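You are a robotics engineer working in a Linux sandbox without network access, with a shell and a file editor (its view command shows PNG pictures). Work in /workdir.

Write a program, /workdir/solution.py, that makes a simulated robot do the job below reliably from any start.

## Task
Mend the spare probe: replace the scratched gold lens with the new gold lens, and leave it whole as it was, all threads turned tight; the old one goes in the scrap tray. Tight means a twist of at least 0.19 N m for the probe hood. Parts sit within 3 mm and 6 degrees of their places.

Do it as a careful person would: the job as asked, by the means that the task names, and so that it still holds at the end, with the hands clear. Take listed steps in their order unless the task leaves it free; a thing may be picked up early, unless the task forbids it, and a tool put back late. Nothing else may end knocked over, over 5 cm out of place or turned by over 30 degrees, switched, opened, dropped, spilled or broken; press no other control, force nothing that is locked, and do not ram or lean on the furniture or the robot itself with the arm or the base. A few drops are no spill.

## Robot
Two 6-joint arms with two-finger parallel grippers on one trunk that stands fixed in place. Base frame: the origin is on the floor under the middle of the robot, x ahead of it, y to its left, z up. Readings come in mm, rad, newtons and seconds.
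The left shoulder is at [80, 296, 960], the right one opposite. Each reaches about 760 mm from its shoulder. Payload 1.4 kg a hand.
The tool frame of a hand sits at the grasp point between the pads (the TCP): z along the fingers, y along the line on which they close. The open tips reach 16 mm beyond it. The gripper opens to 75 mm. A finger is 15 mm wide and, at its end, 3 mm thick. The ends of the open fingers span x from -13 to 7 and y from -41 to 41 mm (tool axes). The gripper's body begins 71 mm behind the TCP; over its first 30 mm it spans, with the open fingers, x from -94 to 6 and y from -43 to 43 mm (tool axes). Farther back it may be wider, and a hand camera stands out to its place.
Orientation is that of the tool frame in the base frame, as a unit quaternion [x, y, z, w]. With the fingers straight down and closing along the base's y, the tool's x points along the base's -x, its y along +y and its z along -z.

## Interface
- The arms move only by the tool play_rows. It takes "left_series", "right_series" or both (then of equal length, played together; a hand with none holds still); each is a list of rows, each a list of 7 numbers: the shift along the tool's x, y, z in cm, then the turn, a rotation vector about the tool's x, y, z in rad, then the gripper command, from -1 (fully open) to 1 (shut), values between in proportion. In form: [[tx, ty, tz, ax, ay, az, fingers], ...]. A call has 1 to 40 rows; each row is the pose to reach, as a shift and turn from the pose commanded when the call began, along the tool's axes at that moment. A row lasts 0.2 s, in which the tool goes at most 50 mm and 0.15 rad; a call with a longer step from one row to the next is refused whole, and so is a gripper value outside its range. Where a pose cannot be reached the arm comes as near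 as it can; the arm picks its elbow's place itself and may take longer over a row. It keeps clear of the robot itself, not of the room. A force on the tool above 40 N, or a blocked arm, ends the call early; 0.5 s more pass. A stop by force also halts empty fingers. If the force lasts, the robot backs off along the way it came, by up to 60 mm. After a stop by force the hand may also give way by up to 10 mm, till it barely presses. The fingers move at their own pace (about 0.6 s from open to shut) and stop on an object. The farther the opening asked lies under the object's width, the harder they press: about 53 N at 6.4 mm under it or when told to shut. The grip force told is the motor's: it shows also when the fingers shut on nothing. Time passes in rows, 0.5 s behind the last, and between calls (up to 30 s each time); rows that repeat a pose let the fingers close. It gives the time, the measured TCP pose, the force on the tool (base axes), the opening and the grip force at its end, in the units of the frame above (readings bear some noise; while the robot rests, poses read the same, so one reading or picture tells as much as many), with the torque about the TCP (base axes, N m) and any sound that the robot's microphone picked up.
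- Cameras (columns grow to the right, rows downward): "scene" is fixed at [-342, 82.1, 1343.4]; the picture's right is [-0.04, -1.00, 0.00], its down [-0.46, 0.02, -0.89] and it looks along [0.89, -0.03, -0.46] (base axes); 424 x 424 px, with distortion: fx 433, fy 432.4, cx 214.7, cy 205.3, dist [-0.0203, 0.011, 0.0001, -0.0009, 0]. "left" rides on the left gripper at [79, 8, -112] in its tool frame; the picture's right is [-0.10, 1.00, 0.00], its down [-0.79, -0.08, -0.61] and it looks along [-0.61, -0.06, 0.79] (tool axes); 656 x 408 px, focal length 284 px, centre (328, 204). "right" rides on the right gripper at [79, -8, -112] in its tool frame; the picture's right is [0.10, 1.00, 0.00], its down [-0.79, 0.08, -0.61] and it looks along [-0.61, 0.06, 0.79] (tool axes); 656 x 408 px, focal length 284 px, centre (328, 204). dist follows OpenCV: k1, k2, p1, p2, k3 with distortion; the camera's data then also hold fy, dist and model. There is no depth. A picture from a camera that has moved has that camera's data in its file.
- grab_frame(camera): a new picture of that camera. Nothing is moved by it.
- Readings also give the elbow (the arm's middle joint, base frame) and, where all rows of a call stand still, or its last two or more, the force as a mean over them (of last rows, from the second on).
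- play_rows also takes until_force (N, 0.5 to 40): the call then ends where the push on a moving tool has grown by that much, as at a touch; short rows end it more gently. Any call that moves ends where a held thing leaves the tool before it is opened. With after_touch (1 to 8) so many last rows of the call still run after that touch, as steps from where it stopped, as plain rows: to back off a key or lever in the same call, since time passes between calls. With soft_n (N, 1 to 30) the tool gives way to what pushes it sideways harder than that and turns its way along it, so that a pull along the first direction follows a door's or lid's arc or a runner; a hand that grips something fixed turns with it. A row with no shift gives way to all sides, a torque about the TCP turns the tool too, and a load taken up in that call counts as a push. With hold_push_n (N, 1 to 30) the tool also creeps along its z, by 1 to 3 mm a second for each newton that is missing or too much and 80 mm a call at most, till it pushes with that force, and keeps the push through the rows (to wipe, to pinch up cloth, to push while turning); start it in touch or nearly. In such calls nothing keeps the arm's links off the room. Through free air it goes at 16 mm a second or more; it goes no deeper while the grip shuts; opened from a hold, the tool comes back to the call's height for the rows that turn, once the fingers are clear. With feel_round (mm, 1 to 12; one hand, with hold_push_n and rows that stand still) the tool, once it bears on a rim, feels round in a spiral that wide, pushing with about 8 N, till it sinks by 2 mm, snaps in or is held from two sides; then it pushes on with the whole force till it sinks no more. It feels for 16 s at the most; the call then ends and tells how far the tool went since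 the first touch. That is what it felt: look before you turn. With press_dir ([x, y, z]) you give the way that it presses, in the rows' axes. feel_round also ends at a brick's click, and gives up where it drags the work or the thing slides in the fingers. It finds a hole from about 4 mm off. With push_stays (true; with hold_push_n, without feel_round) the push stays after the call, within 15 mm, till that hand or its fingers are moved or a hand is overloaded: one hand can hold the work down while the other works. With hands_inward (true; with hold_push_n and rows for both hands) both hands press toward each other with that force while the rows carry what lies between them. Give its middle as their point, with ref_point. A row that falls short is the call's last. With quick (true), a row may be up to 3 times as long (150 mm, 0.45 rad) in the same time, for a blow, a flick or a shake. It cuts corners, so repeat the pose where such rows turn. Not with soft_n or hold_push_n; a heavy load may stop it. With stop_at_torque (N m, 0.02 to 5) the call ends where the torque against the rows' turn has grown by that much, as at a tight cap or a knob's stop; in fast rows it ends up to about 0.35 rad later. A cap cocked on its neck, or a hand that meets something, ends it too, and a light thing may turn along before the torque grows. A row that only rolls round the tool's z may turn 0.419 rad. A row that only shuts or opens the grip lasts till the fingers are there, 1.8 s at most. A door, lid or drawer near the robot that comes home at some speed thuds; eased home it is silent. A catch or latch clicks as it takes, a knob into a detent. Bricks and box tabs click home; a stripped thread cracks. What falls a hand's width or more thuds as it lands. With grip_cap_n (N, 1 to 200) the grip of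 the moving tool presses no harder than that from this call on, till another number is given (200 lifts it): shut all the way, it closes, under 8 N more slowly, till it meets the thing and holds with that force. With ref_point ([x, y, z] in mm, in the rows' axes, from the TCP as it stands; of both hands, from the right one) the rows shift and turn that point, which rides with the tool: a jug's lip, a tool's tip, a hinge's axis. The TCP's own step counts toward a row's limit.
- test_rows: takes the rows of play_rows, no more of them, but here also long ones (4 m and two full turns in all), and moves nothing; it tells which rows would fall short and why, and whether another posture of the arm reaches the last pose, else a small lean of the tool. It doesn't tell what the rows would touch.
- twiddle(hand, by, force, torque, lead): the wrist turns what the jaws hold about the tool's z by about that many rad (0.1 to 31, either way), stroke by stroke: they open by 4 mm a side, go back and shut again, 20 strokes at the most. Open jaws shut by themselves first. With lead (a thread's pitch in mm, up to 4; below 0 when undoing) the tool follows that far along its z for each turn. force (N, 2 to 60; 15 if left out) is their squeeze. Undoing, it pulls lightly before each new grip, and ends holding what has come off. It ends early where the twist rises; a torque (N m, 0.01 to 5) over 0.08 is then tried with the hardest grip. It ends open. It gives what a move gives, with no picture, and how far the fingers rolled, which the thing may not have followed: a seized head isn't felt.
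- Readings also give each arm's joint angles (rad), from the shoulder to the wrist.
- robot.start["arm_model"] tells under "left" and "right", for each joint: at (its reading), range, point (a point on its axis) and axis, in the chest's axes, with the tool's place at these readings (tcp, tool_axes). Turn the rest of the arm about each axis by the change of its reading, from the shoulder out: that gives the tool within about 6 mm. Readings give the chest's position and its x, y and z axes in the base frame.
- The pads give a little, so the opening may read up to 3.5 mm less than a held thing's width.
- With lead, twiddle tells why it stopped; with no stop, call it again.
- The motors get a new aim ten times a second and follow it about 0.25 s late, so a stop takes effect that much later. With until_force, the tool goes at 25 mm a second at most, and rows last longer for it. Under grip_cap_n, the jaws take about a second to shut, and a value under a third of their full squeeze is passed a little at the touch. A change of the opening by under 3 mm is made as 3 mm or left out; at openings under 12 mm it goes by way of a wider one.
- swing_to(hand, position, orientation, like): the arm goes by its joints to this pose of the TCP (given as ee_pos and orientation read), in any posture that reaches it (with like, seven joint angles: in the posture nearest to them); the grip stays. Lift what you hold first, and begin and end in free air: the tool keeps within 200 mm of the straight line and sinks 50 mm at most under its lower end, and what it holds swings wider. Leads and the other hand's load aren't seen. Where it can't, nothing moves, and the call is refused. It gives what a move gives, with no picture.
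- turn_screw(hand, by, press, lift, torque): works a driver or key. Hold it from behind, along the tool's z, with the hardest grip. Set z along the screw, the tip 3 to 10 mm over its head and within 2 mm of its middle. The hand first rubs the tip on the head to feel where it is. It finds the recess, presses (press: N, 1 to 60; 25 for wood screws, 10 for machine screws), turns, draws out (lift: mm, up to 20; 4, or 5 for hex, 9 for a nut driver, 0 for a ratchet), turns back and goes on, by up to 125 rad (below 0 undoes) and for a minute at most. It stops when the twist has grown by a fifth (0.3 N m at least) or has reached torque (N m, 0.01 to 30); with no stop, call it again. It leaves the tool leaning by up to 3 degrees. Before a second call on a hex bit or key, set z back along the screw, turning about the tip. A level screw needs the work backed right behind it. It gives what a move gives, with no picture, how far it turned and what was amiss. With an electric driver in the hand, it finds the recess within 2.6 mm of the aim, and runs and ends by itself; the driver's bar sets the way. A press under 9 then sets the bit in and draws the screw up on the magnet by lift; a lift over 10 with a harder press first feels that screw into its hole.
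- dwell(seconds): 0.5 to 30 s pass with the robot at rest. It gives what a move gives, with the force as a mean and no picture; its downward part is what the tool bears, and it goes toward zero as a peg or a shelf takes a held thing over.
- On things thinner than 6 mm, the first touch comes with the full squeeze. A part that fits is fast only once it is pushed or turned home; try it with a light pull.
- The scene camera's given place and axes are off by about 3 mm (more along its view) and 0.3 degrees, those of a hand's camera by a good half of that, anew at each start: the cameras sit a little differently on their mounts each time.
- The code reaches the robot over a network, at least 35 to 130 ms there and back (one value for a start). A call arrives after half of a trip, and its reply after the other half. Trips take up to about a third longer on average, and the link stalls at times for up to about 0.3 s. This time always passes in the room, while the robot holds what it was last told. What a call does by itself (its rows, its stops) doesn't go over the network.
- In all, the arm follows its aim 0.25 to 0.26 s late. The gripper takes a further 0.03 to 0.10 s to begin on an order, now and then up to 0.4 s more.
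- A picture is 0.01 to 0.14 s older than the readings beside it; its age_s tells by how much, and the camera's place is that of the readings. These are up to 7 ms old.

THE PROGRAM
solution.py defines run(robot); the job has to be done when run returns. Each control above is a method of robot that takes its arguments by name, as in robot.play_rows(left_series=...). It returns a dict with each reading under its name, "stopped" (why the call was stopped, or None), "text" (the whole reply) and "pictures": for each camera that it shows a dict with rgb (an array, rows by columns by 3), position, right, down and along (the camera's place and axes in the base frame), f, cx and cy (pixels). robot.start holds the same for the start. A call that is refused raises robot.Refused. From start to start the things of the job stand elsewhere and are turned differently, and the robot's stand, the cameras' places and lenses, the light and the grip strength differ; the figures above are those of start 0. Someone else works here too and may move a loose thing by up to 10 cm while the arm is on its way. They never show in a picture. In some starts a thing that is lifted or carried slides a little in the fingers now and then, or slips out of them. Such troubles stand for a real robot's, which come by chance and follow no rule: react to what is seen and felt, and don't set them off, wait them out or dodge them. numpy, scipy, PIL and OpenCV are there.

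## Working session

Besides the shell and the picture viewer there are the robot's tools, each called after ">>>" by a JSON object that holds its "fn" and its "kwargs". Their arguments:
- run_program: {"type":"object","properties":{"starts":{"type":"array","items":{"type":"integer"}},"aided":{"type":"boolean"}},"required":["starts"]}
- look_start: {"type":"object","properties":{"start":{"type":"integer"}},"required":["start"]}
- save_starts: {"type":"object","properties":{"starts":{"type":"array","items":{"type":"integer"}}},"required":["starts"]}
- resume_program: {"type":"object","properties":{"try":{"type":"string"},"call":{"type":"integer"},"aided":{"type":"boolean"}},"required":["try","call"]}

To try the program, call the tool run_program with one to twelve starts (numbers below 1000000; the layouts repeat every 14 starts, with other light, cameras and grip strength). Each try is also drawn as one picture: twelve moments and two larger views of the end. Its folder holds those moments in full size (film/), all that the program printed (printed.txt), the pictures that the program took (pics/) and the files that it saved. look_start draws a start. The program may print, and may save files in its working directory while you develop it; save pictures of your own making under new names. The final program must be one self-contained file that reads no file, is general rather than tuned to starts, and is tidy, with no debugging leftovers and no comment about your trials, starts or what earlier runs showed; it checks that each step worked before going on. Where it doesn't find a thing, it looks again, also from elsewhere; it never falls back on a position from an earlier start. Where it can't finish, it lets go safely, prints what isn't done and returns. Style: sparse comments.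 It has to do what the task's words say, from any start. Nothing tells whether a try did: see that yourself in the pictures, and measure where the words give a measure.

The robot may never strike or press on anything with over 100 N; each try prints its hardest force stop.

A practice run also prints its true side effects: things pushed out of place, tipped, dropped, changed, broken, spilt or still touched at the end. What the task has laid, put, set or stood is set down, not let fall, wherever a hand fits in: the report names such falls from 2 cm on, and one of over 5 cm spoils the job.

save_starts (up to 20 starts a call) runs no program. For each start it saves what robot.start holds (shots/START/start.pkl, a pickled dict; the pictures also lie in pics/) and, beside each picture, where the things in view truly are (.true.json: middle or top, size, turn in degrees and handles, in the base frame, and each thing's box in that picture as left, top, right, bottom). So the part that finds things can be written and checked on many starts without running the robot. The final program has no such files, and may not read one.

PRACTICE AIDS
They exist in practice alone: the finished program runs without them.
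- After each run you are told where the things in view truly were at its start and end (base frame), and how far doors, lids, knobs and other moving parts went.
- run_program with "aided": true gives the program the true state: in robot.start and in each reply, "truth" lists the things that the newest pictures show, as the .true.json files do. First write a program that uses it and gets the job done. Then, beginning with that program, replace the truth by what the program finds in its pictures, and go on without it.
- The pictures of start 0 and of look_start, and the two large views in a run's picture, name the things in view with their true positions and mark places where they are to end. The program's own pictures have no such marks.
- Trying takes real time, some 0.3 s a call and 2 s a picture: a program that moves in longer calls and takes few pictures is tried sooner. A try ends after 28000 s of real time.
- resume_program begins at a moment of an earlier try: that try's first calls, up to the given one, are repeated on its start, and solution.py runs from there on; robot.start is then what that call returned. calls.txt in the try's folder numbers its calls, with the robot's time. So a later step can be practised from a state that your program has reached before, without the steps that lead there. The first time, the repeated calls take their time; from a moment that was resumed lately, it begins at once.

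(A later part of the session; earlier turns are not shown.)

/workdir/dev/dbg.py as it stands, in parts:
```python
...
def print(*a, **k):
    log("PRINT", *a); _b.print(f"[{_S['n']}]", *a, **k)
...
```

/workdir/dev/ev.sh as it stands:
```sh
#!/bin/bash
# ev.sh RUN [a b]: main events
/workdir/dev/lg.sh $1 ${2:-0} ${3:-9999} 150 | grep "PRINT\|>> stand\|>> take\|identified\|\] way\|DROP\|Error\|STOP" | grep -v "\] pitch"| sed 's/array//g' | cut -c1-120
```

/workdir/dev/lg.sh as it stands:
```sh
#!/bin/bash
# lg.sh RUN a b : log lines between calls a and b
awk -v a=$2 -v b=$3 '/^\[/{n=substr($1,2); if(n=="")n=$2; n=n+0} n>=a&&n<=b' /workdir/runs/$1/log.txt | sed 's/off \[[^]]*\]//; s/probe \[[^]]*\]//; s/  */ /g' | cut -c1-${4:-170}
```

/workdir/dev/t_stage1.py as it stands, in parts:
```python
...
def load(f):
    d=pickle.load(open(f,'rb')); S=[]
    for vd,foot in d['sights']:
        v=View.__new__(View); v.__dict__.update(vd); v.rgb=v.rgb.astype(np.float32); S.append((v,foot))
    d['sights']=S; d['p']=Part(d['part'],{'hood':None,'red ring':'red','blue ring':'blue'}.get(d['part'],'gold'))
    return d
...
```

```bash
cd /workdir && sed -n 420,944p src/p3_job.py
```

```text
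        share, T = part.recognise(sights, foot[2], FLAT, 1.5)
        if share < 0.7:
            share, T = max((share, T), part.recognise(sights, foot[2], LEANING, 12), key=first)
        log("evidence", share, T[:3, 3], T[:3, 2])
        return T if share > (0.48 if covered else 0.53) else None

    def locate(self, part, near):
        """Looks for a part from all the lookouts, then closely where the table is no longer bare and where they show it."""
        self.forget(part)
        feet, covered = [], self.table * (part is self.hood)
        for view in itertools.chain([self.look()], self.look_around()):
            if part is self.hood and self.sits(view, part, 6):
                return self.stack.append(part)
            covered &= 1 - self.map_table(view)
            feet += self.whereabouts(view, part, near)
        covered = cv2.GaussianBlur(np.float32(covered), (0, 0), 3.5)
        log("covered", *[(p[:2], round(float(covered[cell_of(p)]), 2)) for p in peaks(covered, 0.25)][:8])
        spots = [foot for foot in peaks(covered, 0.45) if self.clearance(foot[None]) > 10 and not self.in_tray(foot)]
        for places, most in ((spots, 2), (feet, 6)):
            for place in itertools.islice(by_votes(places, near), most):
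                part.at = self.identify(part, place, places is spots)
                if part.at is not None:
                    return
        raise Trouble(f"the {part.name} was not found")

    # ---- where the hand may go

    def clearance(self, X, but=None, probe=True):
        """How far some points stay from the things on the table."""
        gaps = [np.inf] + [part.clearance(X, part.at) for part in self.loose(but)]
        if self.probe_known and probe:
            top = TABLE + (self.seat_height(self.stack[-1]) if self.stack else SEAT) + 26 * bool(self.doubt)
            outside = (np.abs(apply(inv(self.eye.probe()), X)[:, :2]) - PLATE).max(1)
            gaps += [clear_of(X, self.eye.x, 24, top), np.maximum(outside, X[:, 2] - TABLE - PLATE_TOP).min()]
        if self.tray is not None:
            outside = (np.abs(apply(inv(self.tray), X)[:, :2]) - TRAY_SIDES / 2 + 2).max(1)
            gaps.append(np.maximum(np.abs(outside) - 2, X[:, 2] - TABLE - TRAY_HEIGHT).min())
        return min(gaps)

    def clear_of_robot(self, X):
        return min(X[:, 0].min() - TRUNK_FRONT, clear_of(X, self.right[:3, 3], RIGHT_ARM, np.inf))

    def in_sight(self, camera, foot, part=None):
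        return self.clearance(np.linspace(camera[:3, 3], foot, 20)[:-5], part) > 12

    def travel(self, goal):
        """Goes to a pose, round the trunk and the unseen ground, and as high over the things on the way as they need."""
        arm, X, end = self.arm, hand_points(self.arm.width), self.arm.solve(goal)
        if end is None:
            raise Trouble("a place is out of the arm's reach")
        if self.held:
            X = np.vstack([X, apply(self.hold, self.held.hull)])
        d = gap(goal, arm.tool)
        n = 3 + int(max(norm(d[:3]) / 15, np.abs(end - arm.q).max() / 0.1))
        line = [arm.chain.pose(q + arm.error) for q in np.linspace(arm.q, end, n)]
        line = bent(bent(line, X, self.unseen_depth, -AHEAD), X, lambda X: TRUNK_FRONT - X[:, 0].min(), AHEAD)
        heights = np.array([T[2, 3] for T in line])
        apart = np.abs(np.arange(n) - np.arange(n)[:, None]) * norm(d[:2]) / (n - 1)
        for margin in (26, 18, 10):
            lift = np.array([self.lift_needed(apply(T, X), margin) for T in line])
            roof = (np.where(lift > 0, heights + lift, 0) - 1.2 * np.maximum(apart - 20, 0)).max(1)
            path = [raised(T, max(0, z - T[2, 3])) for T, z in zip(line, roof)]
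            if all(arm.room(T) > -0.06 for T in path):
                break
        if roof[0] > heights[0] + 6:
            arm.move(path[0], 10)
            arm.settle(path[0], 4, 3)
        arm.follow(path[1:])
        if roof[-1] > heights[-1] + 6:
            arm.move(goal, 10)

    def lift_needed(self, X, margin):
        """How far some points have to rise to clear the table and the things on it."""
        least = max(0, margin + TABLE - X[:, 2].min())
        return next(dz for dz in itertools.count(least, 4) if self.clearance(X + dz * UP) > margin)

    def merit(self, part, T, hold):
        """How well the hand gets at a part in pose T with that hold: 12 at best, at a pinch below 0."""
        tool = T @ inv(hold)
        X = apply(tool, part.hands[int(endwise(hold))])
        room = min(self.arm.room(tool), self.arm.room(raised(tool, part.depth + 40)) + 0.04)
        free = min(self.clearance(X, part, not self.near_probe(T)) - 5, self.clear_of_robot(X))
        merit = min(12, free, 50 * np.sign(room) * np.sqrt(abs(room)) - 12.5)
        merit -= 3 * sum(norm(gap(tool, other) * np.repeat([1, 100], 3)) < 20 for other in self.missed)
        depth = self.unseen_depth(X)
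        if tool[2, 0] > 0:  # pitched back, the hand's body leans far out, and low
            return merit - np.interp(depth, [-100, 0, 200], [0, 8, 68])
        return merit - np.clip(0.3 * depth, 0, np.inf if toppled(T) else 6)

    def best_pose(self, part, foot, hold):
        """The merit and pose of a part at a place, turned to suit the hand and, if it is laid flat, the next grip."""
        best = (-np.inf, None)
        for swing in SWINGS:
            merit = 12 - 3.8 * abs(swing)
            T = part.resting(foot, self.arm.chain.bearing(foot) + swing - QUARTER * endwise(hold), landing(hold))
            if merit > best[0]:
                merit = min(merit, self.merit(part, T, hold))
            if merit > best[0] and toppled(part.settled(T)):
                merit = min(merit, first(self.best_grip(part, part.settled(T), True)))
            best = max(best, (merit, T), key=first)
        return best

    def best_grip(self, part, at, righting):
        """The merit, pose and hold of the best grip on a loose part, among those that do or do not right it."""
        foot, (x, y, z) = part.foot(at), at[:3, 2]
        toward, tilt = np.arctan2(y, x), np.arctan2(np.hypot(x, y), z)
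        ways = [(toward + np.pi, -tilt), (toward, tilt)]
        if abs(z) >= 0.98:
            ways = [(self.arm.chain.bearing(foot) + swing, -tilt) for swing in SWINGS]
        best = (-np.inf, None, None)
        for (heading, tilt), pitch in itertools.product(ways, np.radians([14, 28, 42, -12, -38])):
            T, hold = part.resting(foot, heading, tilt), part.hold(tilt + pitch)
            if righting == (abs(landing(hold)) < max(0.3, abs(tilt) - 0.7)):
                best = max(best, (self.merit(part, T, hold), T, hold), key=first)
            if not righting and abs(z) < 0.1:
                hold = part.end_hold(tilt, pitch)
                best = max(best, (self.merit(part, T, hold) - 2, T, hold), key=first)
        return best

    def best_hold(self, part, feet):
        """The hold with which the hand best gets at an upright part in all these places, and its merit."""
        best = (-np.inf,)
        for lean in np.radians(np.arange(16, 49, 4)):
            if 12 - 12 * lean > best[0]:
                merit = min(self.best_pose(part, foot, part.hold(lean))[0] for foot in feet)
                best = max(best, (merit - 12 * lean, merit, part.hold(lean)), key=first)
        return best[1:]

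    def scrap_spot(self):
        """The tray's middle, or a place in it nearer to the arm if that is far off."""
        middle, shoulder = self.tray[:2, 3], self.arm.chain.point[0, :2]
        distance = norm(middle - shoulder)
        return np.r_[middle + (shoulder - middle) / distance * np.clip((distance - 590) / 2, 0, 12), TABLE + TRAY_FLOOR]

    def free_spot(self, part, hold=None):
        """The merit of the best place on the table that is out of the way of all that is still to do, and that place."""
        busy = []
        for other, foot in [(other, other.foot(other.at)) for other in self.loose(part)] + [(self.old, self.scrap_spot())]:
            usual = self.best_hold(other, [foot])[1]
            busy.append(apply(self.best_pose(other, foot, usual)[1] @ inv(usual), other.hands[0]))
        near = norm(CELLS - self.on_probe(0), axis=2) < 330
        edge = depth_in(cv2.morphologyEx(self.table, cv2.MORPH_CLOSE, np.ones((3, 3))) & near)
        ranked = []
        for cell in map(tuple, np.argwhere(edge[::3, ::3] > part.radius + 14) * 3):
            foot = CELLS[cell]
            apart = self.clearance(foot[None], part)
            if apart > part.radius + 20 and clear_of(np.vstack(busy), foot, part.radius, TABLE + part.height) > 12:
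                far = 0.15 * norm(foot - self.on_probe(0)) + 0.4 * max(0, self.arm.chain.distance(foot) - 490)
                ranked.append((min(apart, 75) + 0.7 * min(edge[cell], 60) - far, foot))
        best, ranked = (-np.inf, None), sorted(ranked, key=first, reverse=True)
        for _, foot in ranked[:120:3] + ranked[120:600:12]:
            merit = first(self.best_hold(part, [foot]) if hold is None else self.best_pose(part, foot, hold))
            best = max(best, (merit, foot), key=first)
            if merit >= 6.5:
                break
        return best

    def parking_spot(self, part, hold=None):
        merit, foot = self.free_spot(part, hold)
        if merit < HOPELESS:
            raise Trouble(f"there is no room on the table for the {part.name}")
        return foot

    # ---- taking and putting

    def pick(self, part, T, hold):
        """Grips a part that is in pose T, and lifts it."""
        arm, on_probe = self.arm, self.near_probe(T)

        def aim(height, slack):
            nonlocal T
            view = self.look(on_probe)
            least = 0.43 if toppled(T) or height < part.depth else 0.55  # the hand's shadow dims the edges
            if part in self.stack:
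                T = part.resting(self.seat(part), heading_of(T))
            elif (seen := self.refit(view, part, T, slack, least)) is not None:
                T = seen
            elif on_probe or self.in_sight(view.camera, part.foot(T), part):
                raise Trouble(f"the {part.name} is not where it was")
            return raised(T @ inv(hold), height)

        self.missed.append(T @ inv(hold))
        arm.jaws(part.width(hold) + 26)
        self.travel(raised(T @ inv(hold), part.depth + 26 + 8 * toppled(T)))
        arm.settle(aim(part.depth + 18, 7), 2)
        arm.move(raised(T @ inv(hold), 10), 8)
        arm.glide(aim(0.5, 3), 4, 10)
        goal = aim(0, 3)
        if arm.tool[2, 3] > goal[2, 3] + 9:
            raise Trouble(f"the hand does not get down to the {part.name}")
        arm.settle(goal, 0.6)
        hold = inv(arm.tool) @ T
        hold[1, 3] = part.height / 2 * hold[1, 2] * endwise(hold)
        if not arm.clamp(part.width(hold), 25):
            raise Trouble(f"the fingers missed the {part.name}")
        start, part.put, self.missed = arm.tool, False, []
        if on_probe and not arm.glide(raised(start, 9), 3, 14):
            if part is self.hood:
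                self.turns = THREAD - 0.5
            raise Trouble(f"the {part.name} does not come off")
        self.held, self.hold, self.from_probe = part, hold, on_probe
        self.forget(part)
        if on_probe and part is self.hood:
            arm.glide(raised(start, 66), 7, 12)
        else:
            arm.move(raised(start, 25), 6)
        if not self.look(on_probe).hold_seen and not toppled(T):
            raise Trouble(f"the {part.name} is not seen in the fingers")

    def take(self, part, target):
        """Picks up an upright part so that the hand also gets to the target with it, if need be from a better place."""
        if part.at is not None and first(self.best_hold(part, [part.foot(part.at), target])) < HOPELESS:
            self.stand_up(part)
        foot = self.seat(part) if part in self.stack else part.foot(part.at)
        merit, hold = self.best_hold(part, [foot, target])
        if merit < HOPELESS:
            raise Trouble(f"the hand cannot get at the {part.name}")
        self.pick(part, self.best_pose(part, foot, hold)[1], hold)

    def carrying(self, T, above=0.0):
        return raised(T @ inv(self.hold), above)

    def held_height(self):
        return (self.arm.tool @ self.hold)[2, 3]

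    def release(self):
        arm, part = self.arm, self.held
        arm.relax()
        part.at, part.put, self.held = part.settled(arm.tool @ self.hold), True, None
        arm.jaws(part.width(self.hold) + 16)
        arm.back_off(part.depth + 20)

    def lower(self, T, beyond, step, enough, pushes):
        """Lets the held part down to pose T and beyond till it bears on something; tells how far it stays above T."""
        for push in pushes:
            if self.held_height() > T[2, 3] + enough:
                self.arm.glide(self.carrying(T, -beyond), step, push)
        log("lowered", (self.arm.tool @ self.hold - T)[:3, 3])
        return self.held_height() - T[2, 3]

    def set_down(self, foot, anyhow=False):
        arm, part, scrap = self.arm, self.held, self.in_tray(foot)
        T = self.best_pose(part, foot, self.hold)[1]
        self.travel(self.carrying(T, 50 if scrap else 35))
        view = self.look(False)
        tray_seen = self.follow_tray(view)
        self.follow_parts(view)
        if scrap:
            if not tray_seen or norm(self.scrap_spot() - foot) > 25:
                raise Trouble("the tray is not where it was")
            T = pose(self.scrap_spot() - foot) @ T
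            arm.settle(self.carrying(T, 35), 3, 3)
        elif self.clearance(foot[None]) < part.radius + 10:
            raise Trouble(f"the place for the {part.name} is taken")
        arm.move(self.carrying(T, 14), 8)
        above = self.lower(T, 18, 3, 5, (4.5, 7, 9))
        if above > 10 and part.colour and self.stack and self.from_probe and not anyhow:
            part.depth -= 2
            self.insert()
            raise Trouble(f"the {part.name} met something too early, maybe with a second ring under it, and was put back")
        if above < -15 or above > 10 and not anyhow:
            raise Trouble(f"the {part.name} does not come to rest at the table's height")
        self.release()
        part.at[2, 3] = part.settled(T)[2, 3]
        part.at = self.refit(self.look(False), part, part.at)
        if part.at is None:
            raise Trouble(f"the {part.name} is not as it was put")

    def over_seat(self, above, heading, aside=0):
        return self.carrying(self.held.resting(self.seat(self.held) + aside, heading), above)

    def line_up(self, above, heading, within, aside=0):
        """Brings the held part to that height over its seat on the probe, by sight."""
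        for _ in range(4):
            if not self.look().hold_seen:
                raise Trouble(f"the {self.held.name} is not seen in the fingers")
            goal = self.over_seat(above, heading, aside)
            miss = gap(goal, self.arm.tool)
            log("line_up", -miss[:3], np.degrees(-miss[3:]))
            if abs(miss[2]) > 3:
                self.arm.glide(goal, 3 if miss[2] > -15 else 6)
            elif norm(miss[:2]) < within and miss[2] < 1.2:
                return
            self.arm.settle(goal, 0.7 * within)

    def insert(self):
        """Lowers the held part into its place on the probe; where it meets the rim, it tries again a little aside."""
        part = self.held
        heading = heading_of(self.best_pose(part, self.seat(part), self.hold)[1])
        self.travel(self.over_seat(72 if part is self.hood else 26, heading))
        if part is self.hood:
            self.line_up(59, heading, 1.2)
        for k in range(8):
            aside = 0.75 * np.sqrt(k) * turn(UP * 2.4 * k)[0]
            self.line_up(14 if part is self.hood else 8, heading, 0.6, aside)
            if self.lower(part.resting(self.seat(part) + aside, heading), 4, 2, 1.8, (4.5, 7)) < 3.5:
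                break
        else:
            raise Trouble(f"the {part.name} does not go in")
        self.release()
        self.stack, part.at = self.stack + [part], None
        if not self.sits(self.look(), part):
            raise Trouble(f"the {part.name} does not sit in its place")

    # ---- the hood's thread

    def stroke_ends(self):
        top = self.on_probe(HOOD_TOP)
        bearing = self.arm.chain.bearing(top)
        for swing in np.radians(np.arange(90, 20, -10)):
            if all(self.arm.room(self.hood.grasp(top, bearing + s)) > 0.08 for s in (-swing, swing)):
                return bearing - swing, bearing + swing
        raise Trouble("the hood is out of reach")

    def at_hood(self, heading, above=0.0):
        return self.hood.grasp(self.on_probe(self.seat_height(self.hood) + above), heading)

    def revolve(self, start, end, above=0.0):
        headings = np.linspace(start, end, 2 + int(abs(end - start) / 0.1))[1:]
        self.arm.follow([self.at_hood(heading, above) for heading in headings])

    def reach_hood(self):
        arm, heading = self.arm, np.mean(self.stroke_ends())
        arm.jaws(70)
        self.travel(self.at_hood(heading, 64))
        arm.settle(self.at_hood(heading, 52), 2)
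        arm.move(self.at_hood(heading, 2), 8)
        self.look()
        return heading

    def leave_hood(self, heading):
        self.revolve(heading, np.mean(self.stroke_ends()))
        self.arm.move(raised(self.arm.tool, 60), 8)

    def grip_hood(self, start, heading, look):
        self.revolve(start, heading)
        if look:
            self.look()
        self.arm.settle(self.at_hood(heading), 1.2, 4)
        if not self.arm.clamp(2 * self.hood.radius, 35):
            raise Trouble("the fingers missed the hood")

    def loosen_grip(self):
        self.arm.relax()
        self.arm.jaws(64)

    def unscrew(self):
        low, high = self.stroke_ends()
        heading = self.reach_hood()
        while self.turns < THREAD + 0.4:
            self.grip_hood(heading, low, heading != high)
            self.turns += (high - low) / (2 * np.pi)
            self.revolve(low, high)
            self.loosen_grip()
            heading = high
        self.leave_hood(heading)

    def tighten(self, hood):
        """Turns the hood down, in ever shorter steps, till the twist tells that it is tight."""
        arm, (low, high) = self.arm, self.stroke_ends()
        heading, tight = self.reach_hood(), False
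        while self.turns > -1.6 and not tight:
            self.grip_hood(heading, high, self.turns == THREAD)
            heading = high
            while heading > low + 0.01 and not tight:
                step = min(heading - low, 0.025 if arm.twist > 0.3 else np.clip(np.pi * (self.turns - 0.1), 0.08, 0.8))
                self.turns -= step / (2 * np.pi)
                self.revolve(heading, heading - step, -0.7)
                heading, tight = heading - step, arm.twist > TIGHT
                log("screw", self.turns, heading, arm.twist, arm.width)
            self.loosen_grip()
        self.leave_hood(heading)
        if not tight or self.turns > 0.7:
            raise Trouble("the hood jams in its thread" if tight else "the hood does not get tight")
        self.turns = 0.0
        if not self.sits(self.look(), hood):
            raise Trouble("the hood is not seen to be down")
        self.tight = True

    # ---- the steps

    def move_right_arm_aside(self):
        start = self.right
        if start[1, 3] > -220:
            d = gap(pose([start[0, 3], -260, start[2, 3]], start[:3, :3]), start)
            reply = self.robot.play_rows(right_series=[row(start, nudged(start, d * k / 12), -1) for k in range(1, 13)])
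            self.right = read_pose(reply, "right")

    def put_away(self, part):
        if part is self.hood and part in self.stack and self.turns < THREAD:
            self.unscrew()
        spot = self.scrap_spot() if part is self.old else self.parking_spot(part)
        self.take(part, spot)
        self.set_down(spot)

    def read_stack(self, uppermost):
        """Tells the order of the rings on the probe by the colours of their flanks."""
        top = self.on_probe(self.seat_height(uppermost))
        for swing in (0, 0.5, -0.5):
            self.travel(self.old.grasp(top + 45 * UP, self.arm.chain.bearing(top) + swing))
            view = self.look()
            toward = np.arctan2(*(view.camera[:3, 3] - top)[1::-1])
            flank = 15 * np.array([turn(UP * (toward + a))[:, 0] for a in np.linspace(-0.7, 0.7, 9)])
            levels = [view.project(self.on_probe(SEAT + RING_STEP * (k + 0.5)) + flank) for k in range(len(self.stack))]
            shares = {part: [view.pick(view.colour(part.colour), level).mean() for level in levels] for part in self.stack}
            log("stack", list(shares.values()))
            orders = itertools.permutations(self.stack)
            order = max(orders, key=lambda order: sum(shares[part][k] for k, part in enumerate(order)))
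            if all(shares[part][k] > 0.4 or part is self.old for k, part in enumerate(order)):
                self.stack, self.stack_read = list(order), True
                self.wanted[:len(order)] = [self.new if part is self.old else part for part in order]
                return
        raise Trouble("the rings on the probe cannot be told apart")

    def scrapped(self):
        return self.old_in_tray() and self.old.put

    def fit(self, part):
        if part is self.hood:
            self.turns = THREAD
        self.take(part, self.seat(part))
        self.insert()

    def stand_up(self, part):
        """Moves a part to a free place, and rights it by up to a quarter turn or else lays it so that it can be righted."""
        best = (HOPELESS, None)
        for righting in (True, False):
            merit, T, hold = self.best_grip(part, part.at, righting)
            if best[0] < 3 and merit > best[0] + 1:
                room, spot = self.free_spot(part, hold)
                log("way True" if righting else "way relay", merit, room, spot, np.degrees(np.arctan2(-hold[0, 2], -hold[2, 2])))
                best = max(best, (min(merit, room) - 2 * (not righting), (T, hold, spot)), key=first)
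        if best[1] is None:
            raise Trouble(f"the hand cannot get at the {part.name}")
        T, hold, spot = best[1]
        self.pick(part, T, hold)
        self.set_down(spot)

    def let_go(self):
        """Frees the hand and lifts it clear; what it carries is set down on the table."""
        arm = self.arm
        if self.held and arm.load:
            if self.near_probe(arm.tool @ self.hold):
                clear = TABLE + self.seat_height(self.held) + 1.6 * self.held.depth
                arm.glide(raised(arm.tool, max(1, clear - self.held_height())), 6, 12)
            return self.set_down(self.parking_spot(self.held, self.hold), anyhow=True)
        self.held = None
        arm.relax()
        if arm.width > 5:
            arm.jaws(arm.width + 18)
        arm.back_off(55)

    def recover(self, part):
        """After a mishap: frees the hand, finds the part anew, and checks that it has knocked nothing off the probe."""
        near = self.arm.tool[:3, 3]
        self.let_go()
        self.locate(part, near if part.at is None else part.at[:3, 3])
        if part is self.old and not any(map(self.follow_tray, self.look_around())):
            raise Trouble("the tray was not found")
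        if part is self.old and self.old_in_tray() and not part.put:  # where it fell, it stays only if the hand does not fit in
            part.put = all(first(self.best_grip(part, part.at, righting)) < 3 for righting in (True, False))
        top, seated = self.stack[-1] if self.stack else None, []
        if top and part.at is not None and not self.near_probe(part.at):
            seated = [self.sits(view, top) for view in self.close_looks(self.seat(top))]
        self.doubt = top if sum(seated) < len(seated) / 2 else None

    def next_step(self):
        """The step that is due as things stand and the part that it is about, or None when all is done."""
        if self.doubt:
            return self.recover, self.doubt
        for part in self.loose():
            if toppled(part.at) and not (part is self.old and self.scrapped()):
                return self.stand_up, part
            if self.near_probe(part.at):
                return self.put_away, part
        if self.stack and not self.stack_read:
            return self.put_away if self.hood in self.stack else self.read_stack, self.stack[-1]
        if self.stack != self.wanted[:len(self.stack)]:
            return self.put_away, self.stack[-1]
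        if not self.scrapped():
            return self.put_away, self.old
        if self.stack != self.wanted:
            return self.fit, self.wanted[len(self.stack)]
        if not self.tight:
            return self.tighten if self.turns == THREAD else self.put_away, self.hood

    def work(self):
        self.move_right_arm_aside()
        self.survey()
        begun, failures = collections.Counter(), 0
        while step := self.next_step():
            action, part = step
            begun[step] += 1
            if begun[step] > 8 or failures > 3:
                raise Trouble("the same step keeps failing")
            try:
                action(part)
                failures = 0
            except Trouble as trouble:
                print(f"Mishap: {trouble}.")
                self.doubt, failures = part, failures + 1

    def withdraw(self):
        for _ in range(3):
            try:
                if not self.tight:
                    self.let_go()
                return self.travel(next(self.lookouts()))
            except Trouble as trouble:
                print(f"Mishap: {trouble}.")

    def not_done(self):
        left = [f"the {part.name} is not on the probe" for part in self.parts if part not in self.stack + [self.old]]
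        if not self.old_in_tray():
            left.append("the scratched lens is not in the tray")
        return left + ["the hood is not checked as tight"]


def run(robot):
    job = Job(robot)
    try:
        job.work()
    except (Trouble, robot.Refused) as trouble:
        print(f"Stopped: {trouble}. Not done: {'; '.join(job.not_done())}.")
    job.withdraw()
```

```bash
cd /workdir && cat dev/moved.py; dev/ev.sh 060_start521; ls runs/060_start521 | head -30
```

```text
# ======================= DEV: puts the new lens elsewhere, then has it found and gripped from the old belief
def _work(self):
    self.move_right_arm_aside(); self.survey()
    part, home = self.new, self.new.at.copy()
    rng = np.random.default_rng(int(abs(self.eye.x[0] * 1000 + self.eye.x[1] * 77)))
    maps = [m.copy() for m in (self.table, self.off_table, self.unseen)]
    def pickspot(k):
        best = []
        for _ in range(400):
            a, r = rng.uniform(0, 6.283), rng.uniform(35, 100); f = np.r_[home[:2, 3] + r * np.array([np.cos(a), np.sin(a)]), TABLE]
            if self.off_table[cell_of(f)] < -17 and self.clearance(f[None], part) > 27 and not self.in_tray(f):
                best.append(([self.arm.chain.distance(f), self.off_table[cell_of(f)], -self.clearance(f[None], part)][k] + rng.uniform(0, 12), f))
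        for _, f in sorted(best, key=first, reverse=True)[:150:2]:
            if self.best_hold(part, [f, part.foot(part.at)])[0] > -2: return f
    f = pickspot(0)
    self.take(part, f)
    for k in range(3):
        self.set_down(f); was = part.at[:2, 3]
        self.table, self.off_table, self.unseen = [m.copy() for m in maps]
        self.travel(next(self.lookouts())); part.at = home.copy(); note = []
        for _ in range(5):
            try:
                if self.doubt: self.recover(part)
                f = pickspot(k + 1) if k < 2 else part.foot(part.at)
                self.take(part, f); break
            except Trouble as t: note.append(str(t)[13:]); self.doubt = part
        _b.print(was.round(), round(self.arm.chain.distance(was)), note, bool(self.held))
        if not self.held: return
        if self.best_pose(part, f, self.hold)[0] < -3: f = self.parking_spot(part, self.hold)
    self.set_down(f)
Job.work = _work
Job.withdraw = lambda self: self.travel(next(self.lookouts()))
[ 19 35.0] >> take new lens [626. -25.9 740. ]
[ 60 113.1] >> take new lens [578.9 -64. 740. ]
[ 97 202.3] identified new lens [629.1 -27.4 740. ] (([634.2, -27.9, 761.6]), ([0., 0., 1.]))
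[ 104 223.3] >> take new lens [ 542.9 -131.4 740. ]
[ 141 297.2] >> take new lens [541. -58.4 740. ]
[ 180 389.3] identified new lens [ 542.8 -131.9 740. ] (([ 550.5, -135.7, 762.6]), ([0., 0., 1.]))
[ 188 412.4] >> take new lens [516. -63.1 740. ]
[ 190 427.7] STOP play_rows stopped in row 28 (left hand): the force on the tool passed its limit at 40 N (the readings 
[ 227 507.3] identified new lens [ 549. -136. 740.] (([ 544. , -144.6, 760.2]), ([0., 0., 1.]))
[ 236 531.9] >> take new lens [525.8 -65.3 740. ]
[ 238 547.2] STOP play_rows stopped in row 29 (left hand): the force on the tool passed its limit at 40 N (the readings 
[ 271 619.1] identified new lens [ 551.4 -140.6 740. ] (([ 549.6, -137.4, 762.6]), ([0., 0., 1.]))
[ 278 638.6] >> take new lens [533. -65. 740.]
[ 285 660.5] STOP play_rows stopped in row 4 (left hand): the force on the tool passed its limit at 43 N (the readings a
[ 323 742.2] identified new lens [ 549. -136.4 740. ] (([ 544.2, -143.4, 761.6]), ([0., 0., 1.]))
[ 334 770.0] >> take new lens [533.5 -62.9 740. ]
[ 336 785.5] STOP play_rows stopped in row 29 (left hand): the force on the tool passed its limit at 40 N (the readings 
calls.txt
film
film.png
log.txt
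map.png
pics
plays.pkl
printed.txt
solution.py
v0004.jpg
v0006.jpg
v0008.jpg
v0010.jpg
v0013.jpg
v0017.jpg
v0019.jpg
v0022.jpg
v0025.jpg
v0030.jpg
v0041.jpg
v0046.jpg
v0058.jpg
v0063.jpg
v0067.jpg
v0070.jpg
v0072.jpg
v0074.jpg
v0076.jpg
v0078.jpg
v0080.jpg
```

```bash
cd /workdir && dev/lg.sh 060_start521 172 195 260; dev/lg.sh 060_start521 276 290 260; cat runs/060_start521/printed.txt | head; cat dev/dbg.py | head -80
```

```text
[ 173 376.1] look 52 ['0.00'] 
[ 173 376.1] perch 0.0
[ 173 376.1] cands new lens [ 552.4 -141.3 740. ]
[ 173 376.1] covered
[ 173 376.1] votes [ 542.8 -131.9 740. ] 9 of 10
[ 176 381.7] look 53 ['0.00'] 
[ 176 381.7] tray 0.25 (array([489.5, 10. ]), 1)
[ 176 381.7] perch 0.0
[ 176 381.7] cands new lens [ 554.7 -140.1 740. ]
[ 180 389.3] look 54 ['0.00'] 
[ 180 389.3] tray 0.44 (array([491.5, 15. ]), 92)
[ 180 389.3] perch 0.0
[ 180 389.3] cands new lens [ 544.6 -146.1 740. ]
[ 180 389.3] evidence 0.84 [ 550.5 -135.7 762.6] [0. 0. 1.]
[ 180 389.3] identified new lens [ 542.8 -131.9 740. ] (array([ 550.5, -135.7, 762.6]), array([0., 0., 1.]))
[ 184 401.5] look 55 ['0.87'] 
[ 184 401.5] sits hood 0.92 [ 0. -0. -0.] [ 0.2 -0. ] None
[ 186 406.0] look 56 ['0.85'] 
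[ 186 406.0] sits hood 0.88 [ 0.1 0.1 -0.1] [-0.2 0.1] None
[ 188 412.4] look 57 ['0.90'] 
[ 188 412.4] sits hood 0.96 [-0. 0.1 0.1] [0. 0.] None
[ 188 412.4] pitch new lens 3.43 44.0
[ 188 412.4] >> take new lens [516. -63.1 740. ]
[ 188 412.4] pitch new lens 3.43 44.0
[ 188 412.4] pitch new lens 3.43 44.0
[ 190 427.7] STOP play_rows stopped in row 28 (left hand): the force on the tool passed its limit at 40 N (the readings are from after the stop); the commanded pose is now the measured one | t: 427.7 left_ee_pos: [537.8, -101.4, 813.9] left_orientation: [0.237
[ 191 429.8] >> let_go
[ 194 434.5] >> locate new lens [ 550.5 -135.7 762.6]
[ 195 434.5] look 58 ['0.00'] 
[ 195 434.5] perch 0.0
[ 195 434.5] cands new lens [ 550.4 -140.7 740. ]
[ 276 632.3] look 91 ['0.86'] 
[ 276 632.3] sits hood 0.9 [ 0.1 0.1 -0.1] [-0.1 0.1] None
[ 278 638.6] look 92 ['0.90'] 
[ 278 638.6] sits hood 0.93 [-0. 0.1 0.1] [ 0. -0.] None
[ 278 638.6] pitch new lens 2.13 48.0
[ 278 638.6] >> take new lens [533. -65. 740.]
[ 278 638.6] pitch new lens 2.13 48.0
[ 278 638.6] pitch new lens 2.13 48.0
[ 281 654.0] look 93 [] 
[ 281 654.0] refit new lens 0.83 col 0.71 [ 549.6 -137.4 762.6] (array([ 544.5, -140.2, 762.5]), array([0., 0., 1.]))
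[ 285 660.5] STOP play_rows stopped in row 4 (left hand): the force on the tool passed its limit at 43 N (the readings are from after the stop); the commanded pose is now the measured one | t: 660.5 left_ee_pos: [533.6, -98.3, 816.5] left_orientation: [0.029, 
[ 286 662.7] >> let_go
[ 289 667.5] >> locate new lens [ 549.6 -137.4 762.6]
[ 290 667.5] look 94 ['0.00'] 
[ 290 667.5] perch 0.0
[ 290 667.5] cands new lens [ 551.2 -138.2 740. ]
[630. -26.] 657 ['is not where it was'] True
[ 547. -136.] 654 ['is not where it was', 'w 28 (left hand): the force on the tool passed its limit at 40 N (the readings are from after the stop); the commanded pose is now the measured one', 'w 29 (left hand): the force on the tool passed its limit at 40 N (the readings are from after the stop); the commanded pose is now the measured one', 'w 4 (left hand): the force on the tool passed its limit at 43 N (the readings are from after the stop); the commanded pose is now the measured one', 'w 29 (left hand): the force on the tool passed its limit at 40 N (the readings are from after the stop); the commanded pose is now the measured one'] False


# ======================= DEBUG HOOKS
import sys as _sys, time as _time, traceback as _tb, pickle as _pk, builtins as _b
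np.set_printoptions(precision=1, suppress=True, linewidth=200)
_S = {"t": 0, "n": 0, "truth": [], "fits": [], "pic": 0}
_LOG = []
def log(*a):
    _LOG.append(" ".join(str(x) for x in [f"[{_S['n']:4d} {_S['t']:6.1f}]", *[round(float(x), 2) if isinstance(x, (float, np.floating)) else x for x in a]]))
def print(*a, **k):
    log("PRINT", *a); _b.print(f"[{_S['n']}]", *a, **k)
class _Robot:
    def __init__(s, r): s._r = r; s.start = r.start; s.Refused = r.Refused
    def __getattr__(s, n):
        f = getattr(s._r, n)
        def g(**k):
            _S["n"] += 1
            rep = f(**k)
            _S["t"] = rep.get("t", _S["t"]) or _S["t"]
            if n == "grab_frame": _S["truth"] = rep.get("truth") or []; _S["pic"] += 1
            else: _S["rep"] = rep
            if rep.get("stopped") or "out of reach" in rep.get("text", ""): log("STOP", n, rep.get("stopped"), "|", rep["text"][:420].replace("\n", " "))
            return rep
        return g
def truth(name):
    T = _S["truth"]
    T = T.get("things", []) if isinstance(T, dict) else T
    for t in T:
        if t["name"] == name and "centre" in t: return t
def _wrap(cls, name, after=None):
    f = getattr(cls, name)
    def g(self, *a, **k):
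        if after is None: log(">>", name, *[getattr(x, "name", x) for x in a])
        r = f(self, *a, **k)
        if after: after(self, r, *a, **k)
        return r
    setattr(cls, name, g)
def _after_fit(view, r, shape, T, *a, **k):
    view.__dict__.setdefault("fits", []).append((shape, inv(view.camera) @ nudged(T, r[1]), r[0]))
_wrap(View, "fit", _after_fit)
_VIEWS = []
_KEPT = []
def _flush(keep):
    while len(_VIEWS) > keep:
        n, v = _VIEWS.pop(0)
        _KEPT.append((n, v.camera, [(sh is RING, C, sc) for sh, C, sc in v.__dict__.get("fits", [])], v.open.copy()))
        im = cv2.resize(np.clip(v.rgb[..., ::-1] * 1.5, 0, 255).astype(np.uint8), None, fx=2, fy=2, interpolation=cv2.INTER_CUBIC)
        op, v.open = v.open, np.ones_like(v.open)
        for shape, C, sc in v.__dict__.get("fits", [])[:12]:
            for x, y in v.outline(shape, v.camera @ C)[1]:
                cv2.circle(im, (int(round(2 * x + .5)), int(round(2 * y + .5))), 1, (0, 255, 0) if sc > .55 else (0, 0, 255), -1)
        v.open = op
        cv2.drawContours(im, cv2.findContours(cv2.resize(op, None, fx=2, fy=2, interpolation=0), cv2.RETR_LIST, cv2.CHAIN_APPROX_NONE)[0], -1, (255, 128, 0), 1)
        cv2.imwrite(f"v{n:04d}.jpg", im, [cv2.IMWRITE_JPEG_QUALITY, 80])
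def _after_look(job, view, *a, **k):
    _flush(8)
    _VIEWS.append((_S["n"], view))
    s = [f"{f[2]:.2f}" for f in view.__dict__.get("fits", [])]
    extra = []
    if job.held:
        H = job.arm.tool @ job.hold
        extra += ["held", H[:3, 3] - job.on_probe(0), "lean", H[:2, 2] * 57.3, "hold", job.hold[:3, 3], round(np.degrees(np.arctan2(-job.hold[0, 2], -job.hold[2, 2])), 1)]
    for n in ("probe hood", "red stop ring", "blue lens", "scratched gold lens", "gold lens", "scrap tray"):
        t = truth(n)
        if t: extra += [f"\n        T {n}: {t['centre']} z{t.get('foot_top_z')} tilt {t.get('tilt')} yaw {t.get('yaw')}"] if _S.get(n) != t["centre"] + [t.get("tilt")] else []; _S[n] = t["centre"] + [t.get("tilt")]
    log("look", _S["pic"], s, "probe", job.eye.x[:2], "off", job.arm.error * 1000, *extra)
_wrap(Job, "look", _after_look)
_wrap(Job, "refit", lambda j, r, v, p, near, *a, **k: log("refit", p.name, round(v.fits[-1][2], 2), "col", round(v.share(p.colour, apply(v.camera @ v.fits[-1][1], p.hull)), 2) if p.colour else "", near[:3, 3], r if r is None else (r[:3, 3], r[:3, 2])))
_wrap(Job, "spot_tray", lambda j, r, v: log("tray", r[0], r[1] is not None and (r[1][:2, 3], round(np.degrees(np.arctan2(r[1][1, 0], r[1][0, 0]))))))
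_wrap(Job, "free_spot", lambda j, r, p, *a: log("spot", p.name, r))
_wrap(Job, "best_hold", lambda j, r, p, t: len(t) > 1 and log("pitch", p.name, r[0], np.degrees(np.arctan2(-r[1][0, 2], -r[1][2, 2]))))
_wrap(Job, "candidates", lambda j, r, v, p, near: log("cands", p.name, *r))
_wrap(Job, "identify", lambda j, r, p, f, *a: log("identified", p.name, f, r if r is None else (r[:3, 3], r[:3, 2])))
for _n in ("survey", "unscrew", "take", "set_down", "insert", "tighten", "release", "let_go", "locate", "stand_up"): _wrap(Job, _n)
_PLAYS = []
_play = Arm.play
def _p(self, aims, **k):
    a0, q0 = self.aim.copy(), self.q.copy()
    try: _play(self, aims, **k)
    finally:
```

View /workdir/runs/060_start521/film.png

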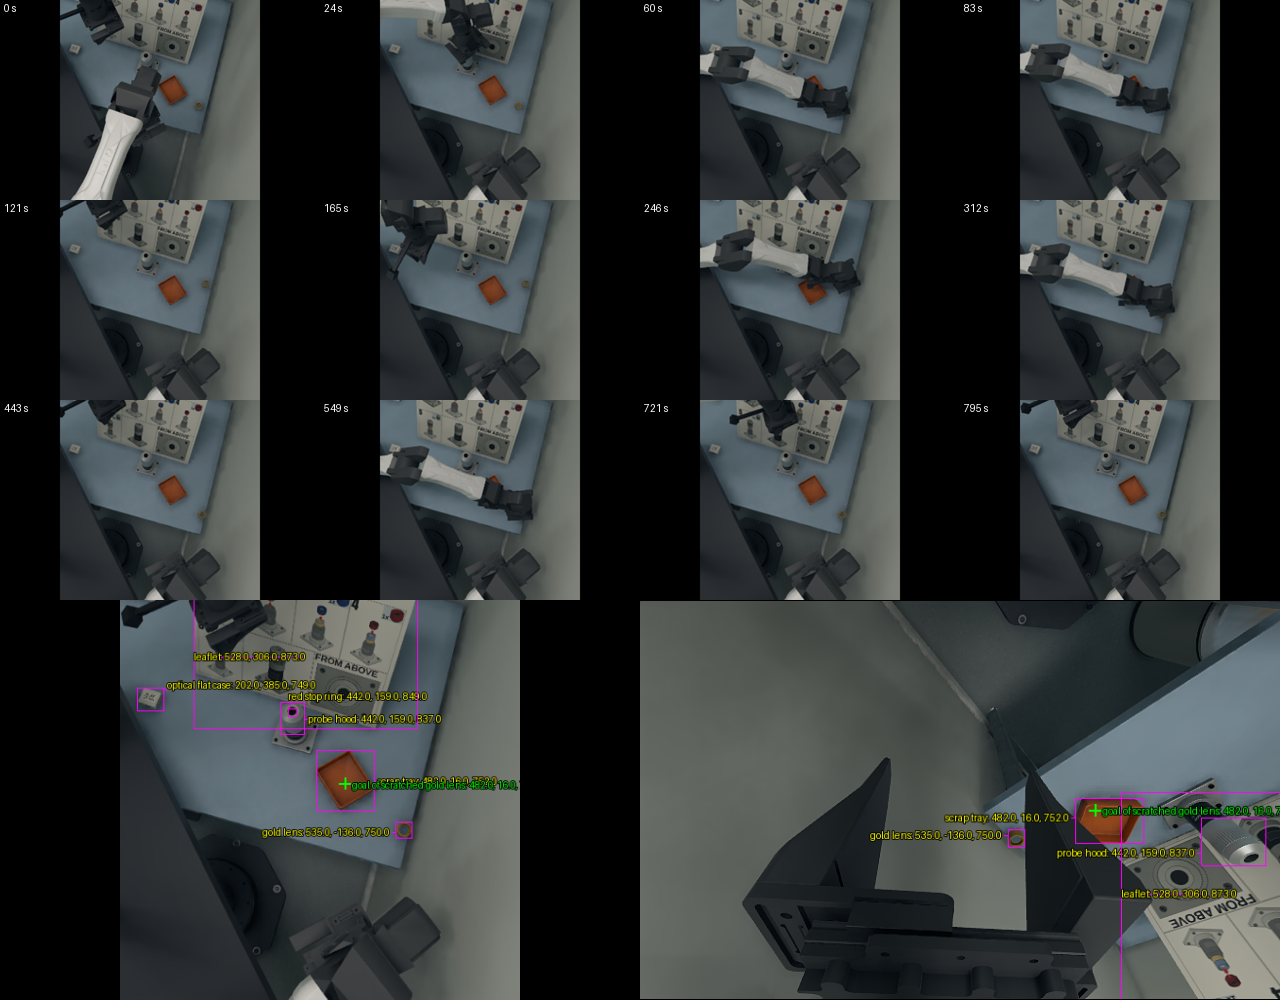

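```bash
cd /workdir && grep STOP runs/060_start521/log.txt | cut -c1-700; sed -n 80,140p dev/dbg.py; sed -n '186,192p;279,287p' runs/060_start521/calls.txt | cut -c1-300
```

```text
[ 190  427.7] STOP play_rows stopped in row 28 (left hand): the force on the tool passed its limit at 40 N (the readings are from after the stop); the commanded pose is now the measured one | t: 427.7 left_ee_pos: [537.8, -101.4, 813.9] left_orientation: [0.237, 0.911, -0.081, 0.329] left_ft_force: [-4.1, 5.1, 3.5] left_ft_torque: [-0.91, -0.71, -0.28] left_gripper_width: 56.0 left_grasp_force: 0.0 left_joint angles: [0.726, 1.131, 0.0, 0.857, 0.475, 1.716, 0.164] left_elbow: [254.0, 127.9, 1071.8] right_ee_pos: [261.8, -260.5, 1022.0] right_orientation: [-0.006, 1.0, 0.003, 0.0] right_ft_force: [-0.6, -0
[ 238  547.2] STOP play_rows stopped in row 29 (left hand): the force on the tool passed its limit at 40 N (the readings are from after the stop); the commanded pose is now the measured one | t: 547.2 left_ee_pos: [529.7, -111.2, 811.9] left_orientation: [0.238, 0.909, -0.088, 0.331] left_ft_force: [-2.8, 3.5, 3.4] left_ft_torque: [-0.9, -0.68, -0.28] left_gripper_width: 56.0 left_grasp_force: 0.0 left_joint angles: [0.745, 1.126, 0.0, 0.878, 0.452, 1.716, 0.18] left_elbow: [250.1, 124.9, 1074.0] right_ee_pos: [261.9, -260.4, 1022.1] right_orientation: [-0.006, 1.0, 0.003, 0.0] right_ft_force: [0.0, -0.4,
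[ 285  660.5] STOP play_rows stopped in row 4 (left hand): the force on the tool passed its limit at 43 N (the readings are from after the stop); the commanded pose is now the measured one | t: 660.5 left_ee_pos: [533.6, -98.3, 816.5] left_orientation: [0.029, 0.914, 0.015, 0.405] left_ft_force: [-5.8, 4.5, 4.4] left_ft_torque: [-0.95, -0.84, -0.38] left_gripper_width: 55.6 left_grasp_force: 0.1 left_joint angles: [0.813, 1.148, 0.0, 0.859, 0.489, 2.143, 0.552] left_elbow: [238.9, 109.9, 1068.0] right_ee_pos: [261.9, -260.5, 1022.1] right_orientation: [-0.006, 1.0, 0.003, 0.0] right_ft_force: [0.0, -0.4,
[ 336  785.5] STOP play_rows stopped in row 29 (left hand): the force on the tool passed its limit at 40 N (the readings are from after the stop); the commanded pose is now the measured one | t: 785.5 left_ee_pos: [521.3, -103.5, 831.7] left_orientation: [0.088, 0.926, 0.008, 0.368] left_ft_force: [-0.4, -0.3, 4.1] left_ft_torque: [-0.84, -0.65, -0.19] left_gripper_width: 54.9 left_grasp_force: 0.1 left_joint angles: [0.815, 1.14, 0.0, 0.777, 0.62, 2.051, 0.473] left_elbow: [237.9, 110.9, 1070.1] right_ee_pos: [261.9, -260.5, 1022.2] right_orientation: [-0.006, 1.0, 0.003, 0.0] right_ft_force: [0.3, -0.4,
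    finally:
        rep = _S["rep"]
        fr = _sys._getframe(1); who = []
        while fr and len(who) < 4: who.append(fr.f_code.co_name); fr = fr.f_back
        _PLAYS.append(dict(n=_S["n"], a0=a0, q0=q0, aims=np.array(aims), q=self.q.copy(), who=who, held=bool(_S["job"].held), width=self.width, tool=self.tool[:3, 3],
                       F=rep["left_ft_force"], M=rep["left_ft_torque"], lead=self.lead.copy(), qr=np.array(rep["left_joint angles"])[JOINTS]))
Arm.play = _p
def _save(job):
    _pk.dump(_PLAYS, open("plays.pkl", "wb"))
    open("log.txt", "w").write("\n".join(_LOG) + "\n")
    _flush(0); _pk.dump(_KEPT, open("views.pkl", "wb"))
    m = cv2.cvtColor(cv2.resize(job.table * 120 + np.uint8(40) * (job.unseen > 0), None, fx=4, fy=4, interpolation=0), cv2.COLOR_GRAY2BGR)
    P = lambda p: tuple(int(c) for c in (np.array(p[:2]) - MAP_CORNER)[::-1])
    cv2.circle(m, P(job.eye.x), 27, (255, 255, 255), 2)
    for p in job.parts:
        if p.at is not None: cv2.circle(m, P(p.at[:3, 3]), int(p.radius), (0, 255, 255), 2)
    if job.tray is not None: cv2.polylines(m, [np.array([P(x) for x in apply(job.tray, [[50, 42, 0], [-50, 42, 0], [-50, -42, 0], [50, -42, 0]])])], True, (0, 128, 255), 2)
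    cv2.imwrite("map.png", m[::-1, ::-1])
_run = run
_init = Job.__init__
def _i(self, r): _S["job"] = self; _init(self, r)
Job.__init__ = _i
def run(robot):
    try: _run(_Robot(robot))
    except Exception: _b.print(_tb.format_exc()[-900:]); log(_tb.format_exc())
    log("end cpu", _time.process_time())
    _save(_S["job"])
186 406.2 s grab_frame
187 412.4 s play_rows
188 412.5 s grab_frame
189 421.1 s play_rows
190 427.7 s play_rows
191 429.8 s dwell
192 430.8 s play_rows
279 647.2 s play_rows
280 654.0 s play_rows
281 654.1 s grab_frame
282 655.8 s play_rows
283 657.5 s play_rows
284 659.1 s play_rows
285 660.5 s play_rows
286 662.7 s dwell
287 663.8 s play_rows
```

```bash
cd /workdir && cat > /tmp/pl.py <<'E'
import pickle,sys,numpy as np
np.set_printoptions(precision=2,suppress=True,linewidth=220)
P=pickle.load(open(f'runs/{sys.argv[1]}/plays.pkl','rb'))
a,b=int(sys.argv[2]),int(sys.argv[3])
for p in P:
    if a<=p['n']<=b: print(p['n'],p['who'][:3],'aim',p['aims'][-1],'q',p['qr'],'tool',p['tool'].round(),'F',p['F'],'M',p['M'])
E
python3 /tmp/pl.py 060_start521 279 287; python3 /tmp/pl.py 060_start521 189 192;  python3 /tmp/pl.py 060_start521 118 136
```

```text
279 ['jaws', 'pick', 'take'] aim [ 0.14  0.2   1.72  0.89  1.13 -0.88] q [ 0.14  0.23  1.7   0.92  1.14 -0.89] tool [433. 213. 953.] F [4.1, -1.8, 0.7] M [0.04, 0.04, 0.04]
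280 ['follow', 'travel', 'pick'] aim [0.83 1.26 0.72 0.42 2.02 0.5 ] q [0.81 1.16 0.81 0.56 2.08 0.53] tool [ 536. -101.  823.] F [-22.5, 23.8, 8.2] M [-2.64, -1.97, -0.75]
282 ['creep', 'settle', 'pick'] aim [0.84 1.24 0.8  0.4  2.   0.49] q [0.81 1.16 0.82 0.54 2.09 0.54] tool [ 536. -102.  822.] F [-15.0, 18.5, 11.8] M [-3.03, -2.16, -0.79]
283 ['creep', 'settle', 'pick'] aim [0.86 1.27 0.82 0.37 1.97 0.45] q [0.81 1.16 0.84 0.51 2.1  0.54] tool [ 537. -103.  820.] F [-18.7, 22.8, 14.5] M [-3.67, -2.36, -0.82]
284 ['creep', 'settle', 'pick'] aim [0.86 1.27 0.84 0.35 1.97 0.44] q [0.81 1.15 0.86 0.47 2.12 0.54] tool [ 539. -104.  820.] F [-20.8, 23.9, 15.4] M [-4.04, -2.71, -1.03]
286 ['creep', 'settle', 'pick'] aim [0.86 1.28 0.8  0.36 1.98 0.45] q [0.81 1.15 0.86 0.49 2.14 0.55] tool [540. -99. 823.] F [-0.5, 0.6, 0.8] M [0.06, 0.0, 0.06]
287 ['relax', 'let_go', 'g'] aim [0.83 1.16 0.85 0.47 2.13 0.54] q [0.81 1.15 0.86 0.49 2.14 0.55] tool [539. -99. 823.] F [-5.1, 6.5, 1.0] M [-0.61, -0.3, -0.07]
189 ['jaws', 'pick', 'take'] aim [ 0.14  0.2   1.72  0.89  1.13 -0.89] q [ 0.15  0.23  1.71  0.91  1.15 -0.87] tool [432. 210. 952.] F [3.8, 0.5, 1.0] M [0.02, 0.06, 0.01]
191 ['follow', 'travel', 'pick'] aim [0.78 1.24 0.75 0.41 1.79 0.27] q [0.72 1.13 0.87 0.47 1.72 0.16] tool [ 544. -100.  817.] F [3.2, -3.7, -0.3] M [0.05, 0.04, 0.02]
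192 ['relax', 'let_go', 'g'] aim [0.72 1.12 0.86 0.46 1.72 0.17] q [0.72 1.13 0.87 0.47 1.72 0.16] tool [ 544. -100.  817.] F [0.8, -1.1, -0.7] M [-0.02, 0.04, 0.0]
119 ['creep', 'settle', 'pick'] aim [0.57 1.17 0.97 0.21 1.78 0.26] q [0.57 1.21 0.97 0.19 1.77 0.25] tool [619. -23. 769.] F [1.0, 0.3, -1.7] M [-0.03, -0.1, -0.01]
120 ['creep', 'settle', 'pick'] aim [0.57 1.2  0.97 0.22 1.75 0.26] q [0.57 1.21 0.97 0.2  1.77 0.25] tool [616. -23. 766.] F [-2.1, 1.5, 0.7] M [0.03, -0.08, -0.01]
121 ['creep', 'settle', 'pick'] aim [0.58 1.21 0.96 0.16 1.81 0.27] q [0.57 1.21 0.97 0.19 1.79 0.26] tool [618. -24. 768.] F [0.5, 0.9, -0.3] M [0.02, 0.07, -0.03]
122 ['relax', 'clamp', 'pick'] aim [0.57 1.21 0.96 0.18 1.79 0.26] q [0.57 1.21 0.97 0.19 1.79 0.26] tool [618. -23. 768.] F [-1.0, 0.5, 0.4] M [0.01, 0.03, -0.02]
123 ['jaws', 'clamp', 'pick'] aim [0.57 1.21 0.96 0.18 1.79 0.26] q [0.57 1.21 0.97 0.19 1.79 0.26] tool [618. -23. 768.] F [-0.2, 0.5, 0.1] M [0.02, 0.01, 0.02]
124 ['follow', 'move', 'pick'] aim [0.57 1.13 0.94 0.26 1.79 0.26] q [0.57 1.18 0.96 0.24 1.79 0.26] tool [619. -23. 788.] F [0.4, -1.8, -3.1] M [-0.03, -0.08, 0.03]
126 ['follow', 'move', 'travel'] aim [0.57 1.12 0.93 0.27 1.79 0.26] q [0.57 1.17 0.95 0.25 1.79 0.26] tool [619. -22. 791.] F [1.6, -0.9, -2.6] M [-0.02, -0.03, -0.01]
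127 ['follow', 'travel', 'set_down'] aim [0.79 1.15 1.   0.25 1.78 0.24] q [0.79 1.12 1.03 0.22 1.79 0.26] tool [ 532. -128.  796.] F [-4.5, 5.2, 0.2] M [0.0, -0.04, 0.02]
129 ['follow', 'move', 'set_down'] aim [0.77 1.19 1.01 0.16 1.8  0.25] q [0.78 1.16 1.03 0.19 1.79 0.26] tool [ 534. -125.  776.] F [-4.1, 3.5, 1.0] M [0.06, 0.07, 0.0]
130 ['creep', 'glide', 'lower'] aim [0.78 1.19 1.03 0.15 1.77 0.24] q [0.78 1.17 1.03 0.18 1.79 0.26] tool [ 533. -126.  772.] F [-3.4, 2.8, -0.2] M [0.06, 0.05, 0.05]
131 ['creep', 'glide', 'lower'] aim [0.78 1.2  1.02 0.14 1.79 0.24] q [0.78 1.18 1.03 0.17 1.79 0.25] tool [ 534. -127.  770.] F [-3.3, 2.4, 0.7] M [0.06, 0.08, 0.03]
132 ['creep', 'glide', 'lower'] aim [0.78 1.21 1.02 0.13 1.81 0.26] q [0.78 1.18 1.03 0.16 1.79 0.25] tool [ 535. -128.  769.] F [-2.2, 0.6, 0.8] M [0.09, 0.07, -0.05]
133 ['creep', 'glide', 'lower'] aim [0.78 1.21 1.02 0.13 1.82 0.27] q [0.78 1.18 1.03 0.15 1.79 0.25] tool [ 536. -129.  768.] F [-1.7, 2.0, 1.7] M [0.05, 0.11, -0.04]
134 ['creep', 'glide', 'lower'] aim [0.78 1.21 1.02 0.17 1.8  0.27] q [0.78 1.18 1.03 0.15 1.79 0.26] tool [ 536. -129.  768.] F [-2.7, 2.5, 2.3] M [0.06, 0.01, -0.01]
135 ['creep', 'glide', 'lower'] aim [0.78 1.22 1.02 0.18 1.8  0.24] q [0.78 1.19 1.02 0.16 1.79 0.26] tool [ 536. -130.  768.] F [-4.4, 2.9, 1.7] M [-0.03, -0.02, -0.05]
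136 ['relax', 'release', 'g'] aim [0.78 1.18 1.01 0.15 1.8  0.26] q [0.78 1.19 1.02 0.15 1.79 0.26] tool [ 537. -130.  769.] F [-1.7, 1.7, -1.0] M [-0.02, 0.01, 0.0]
```

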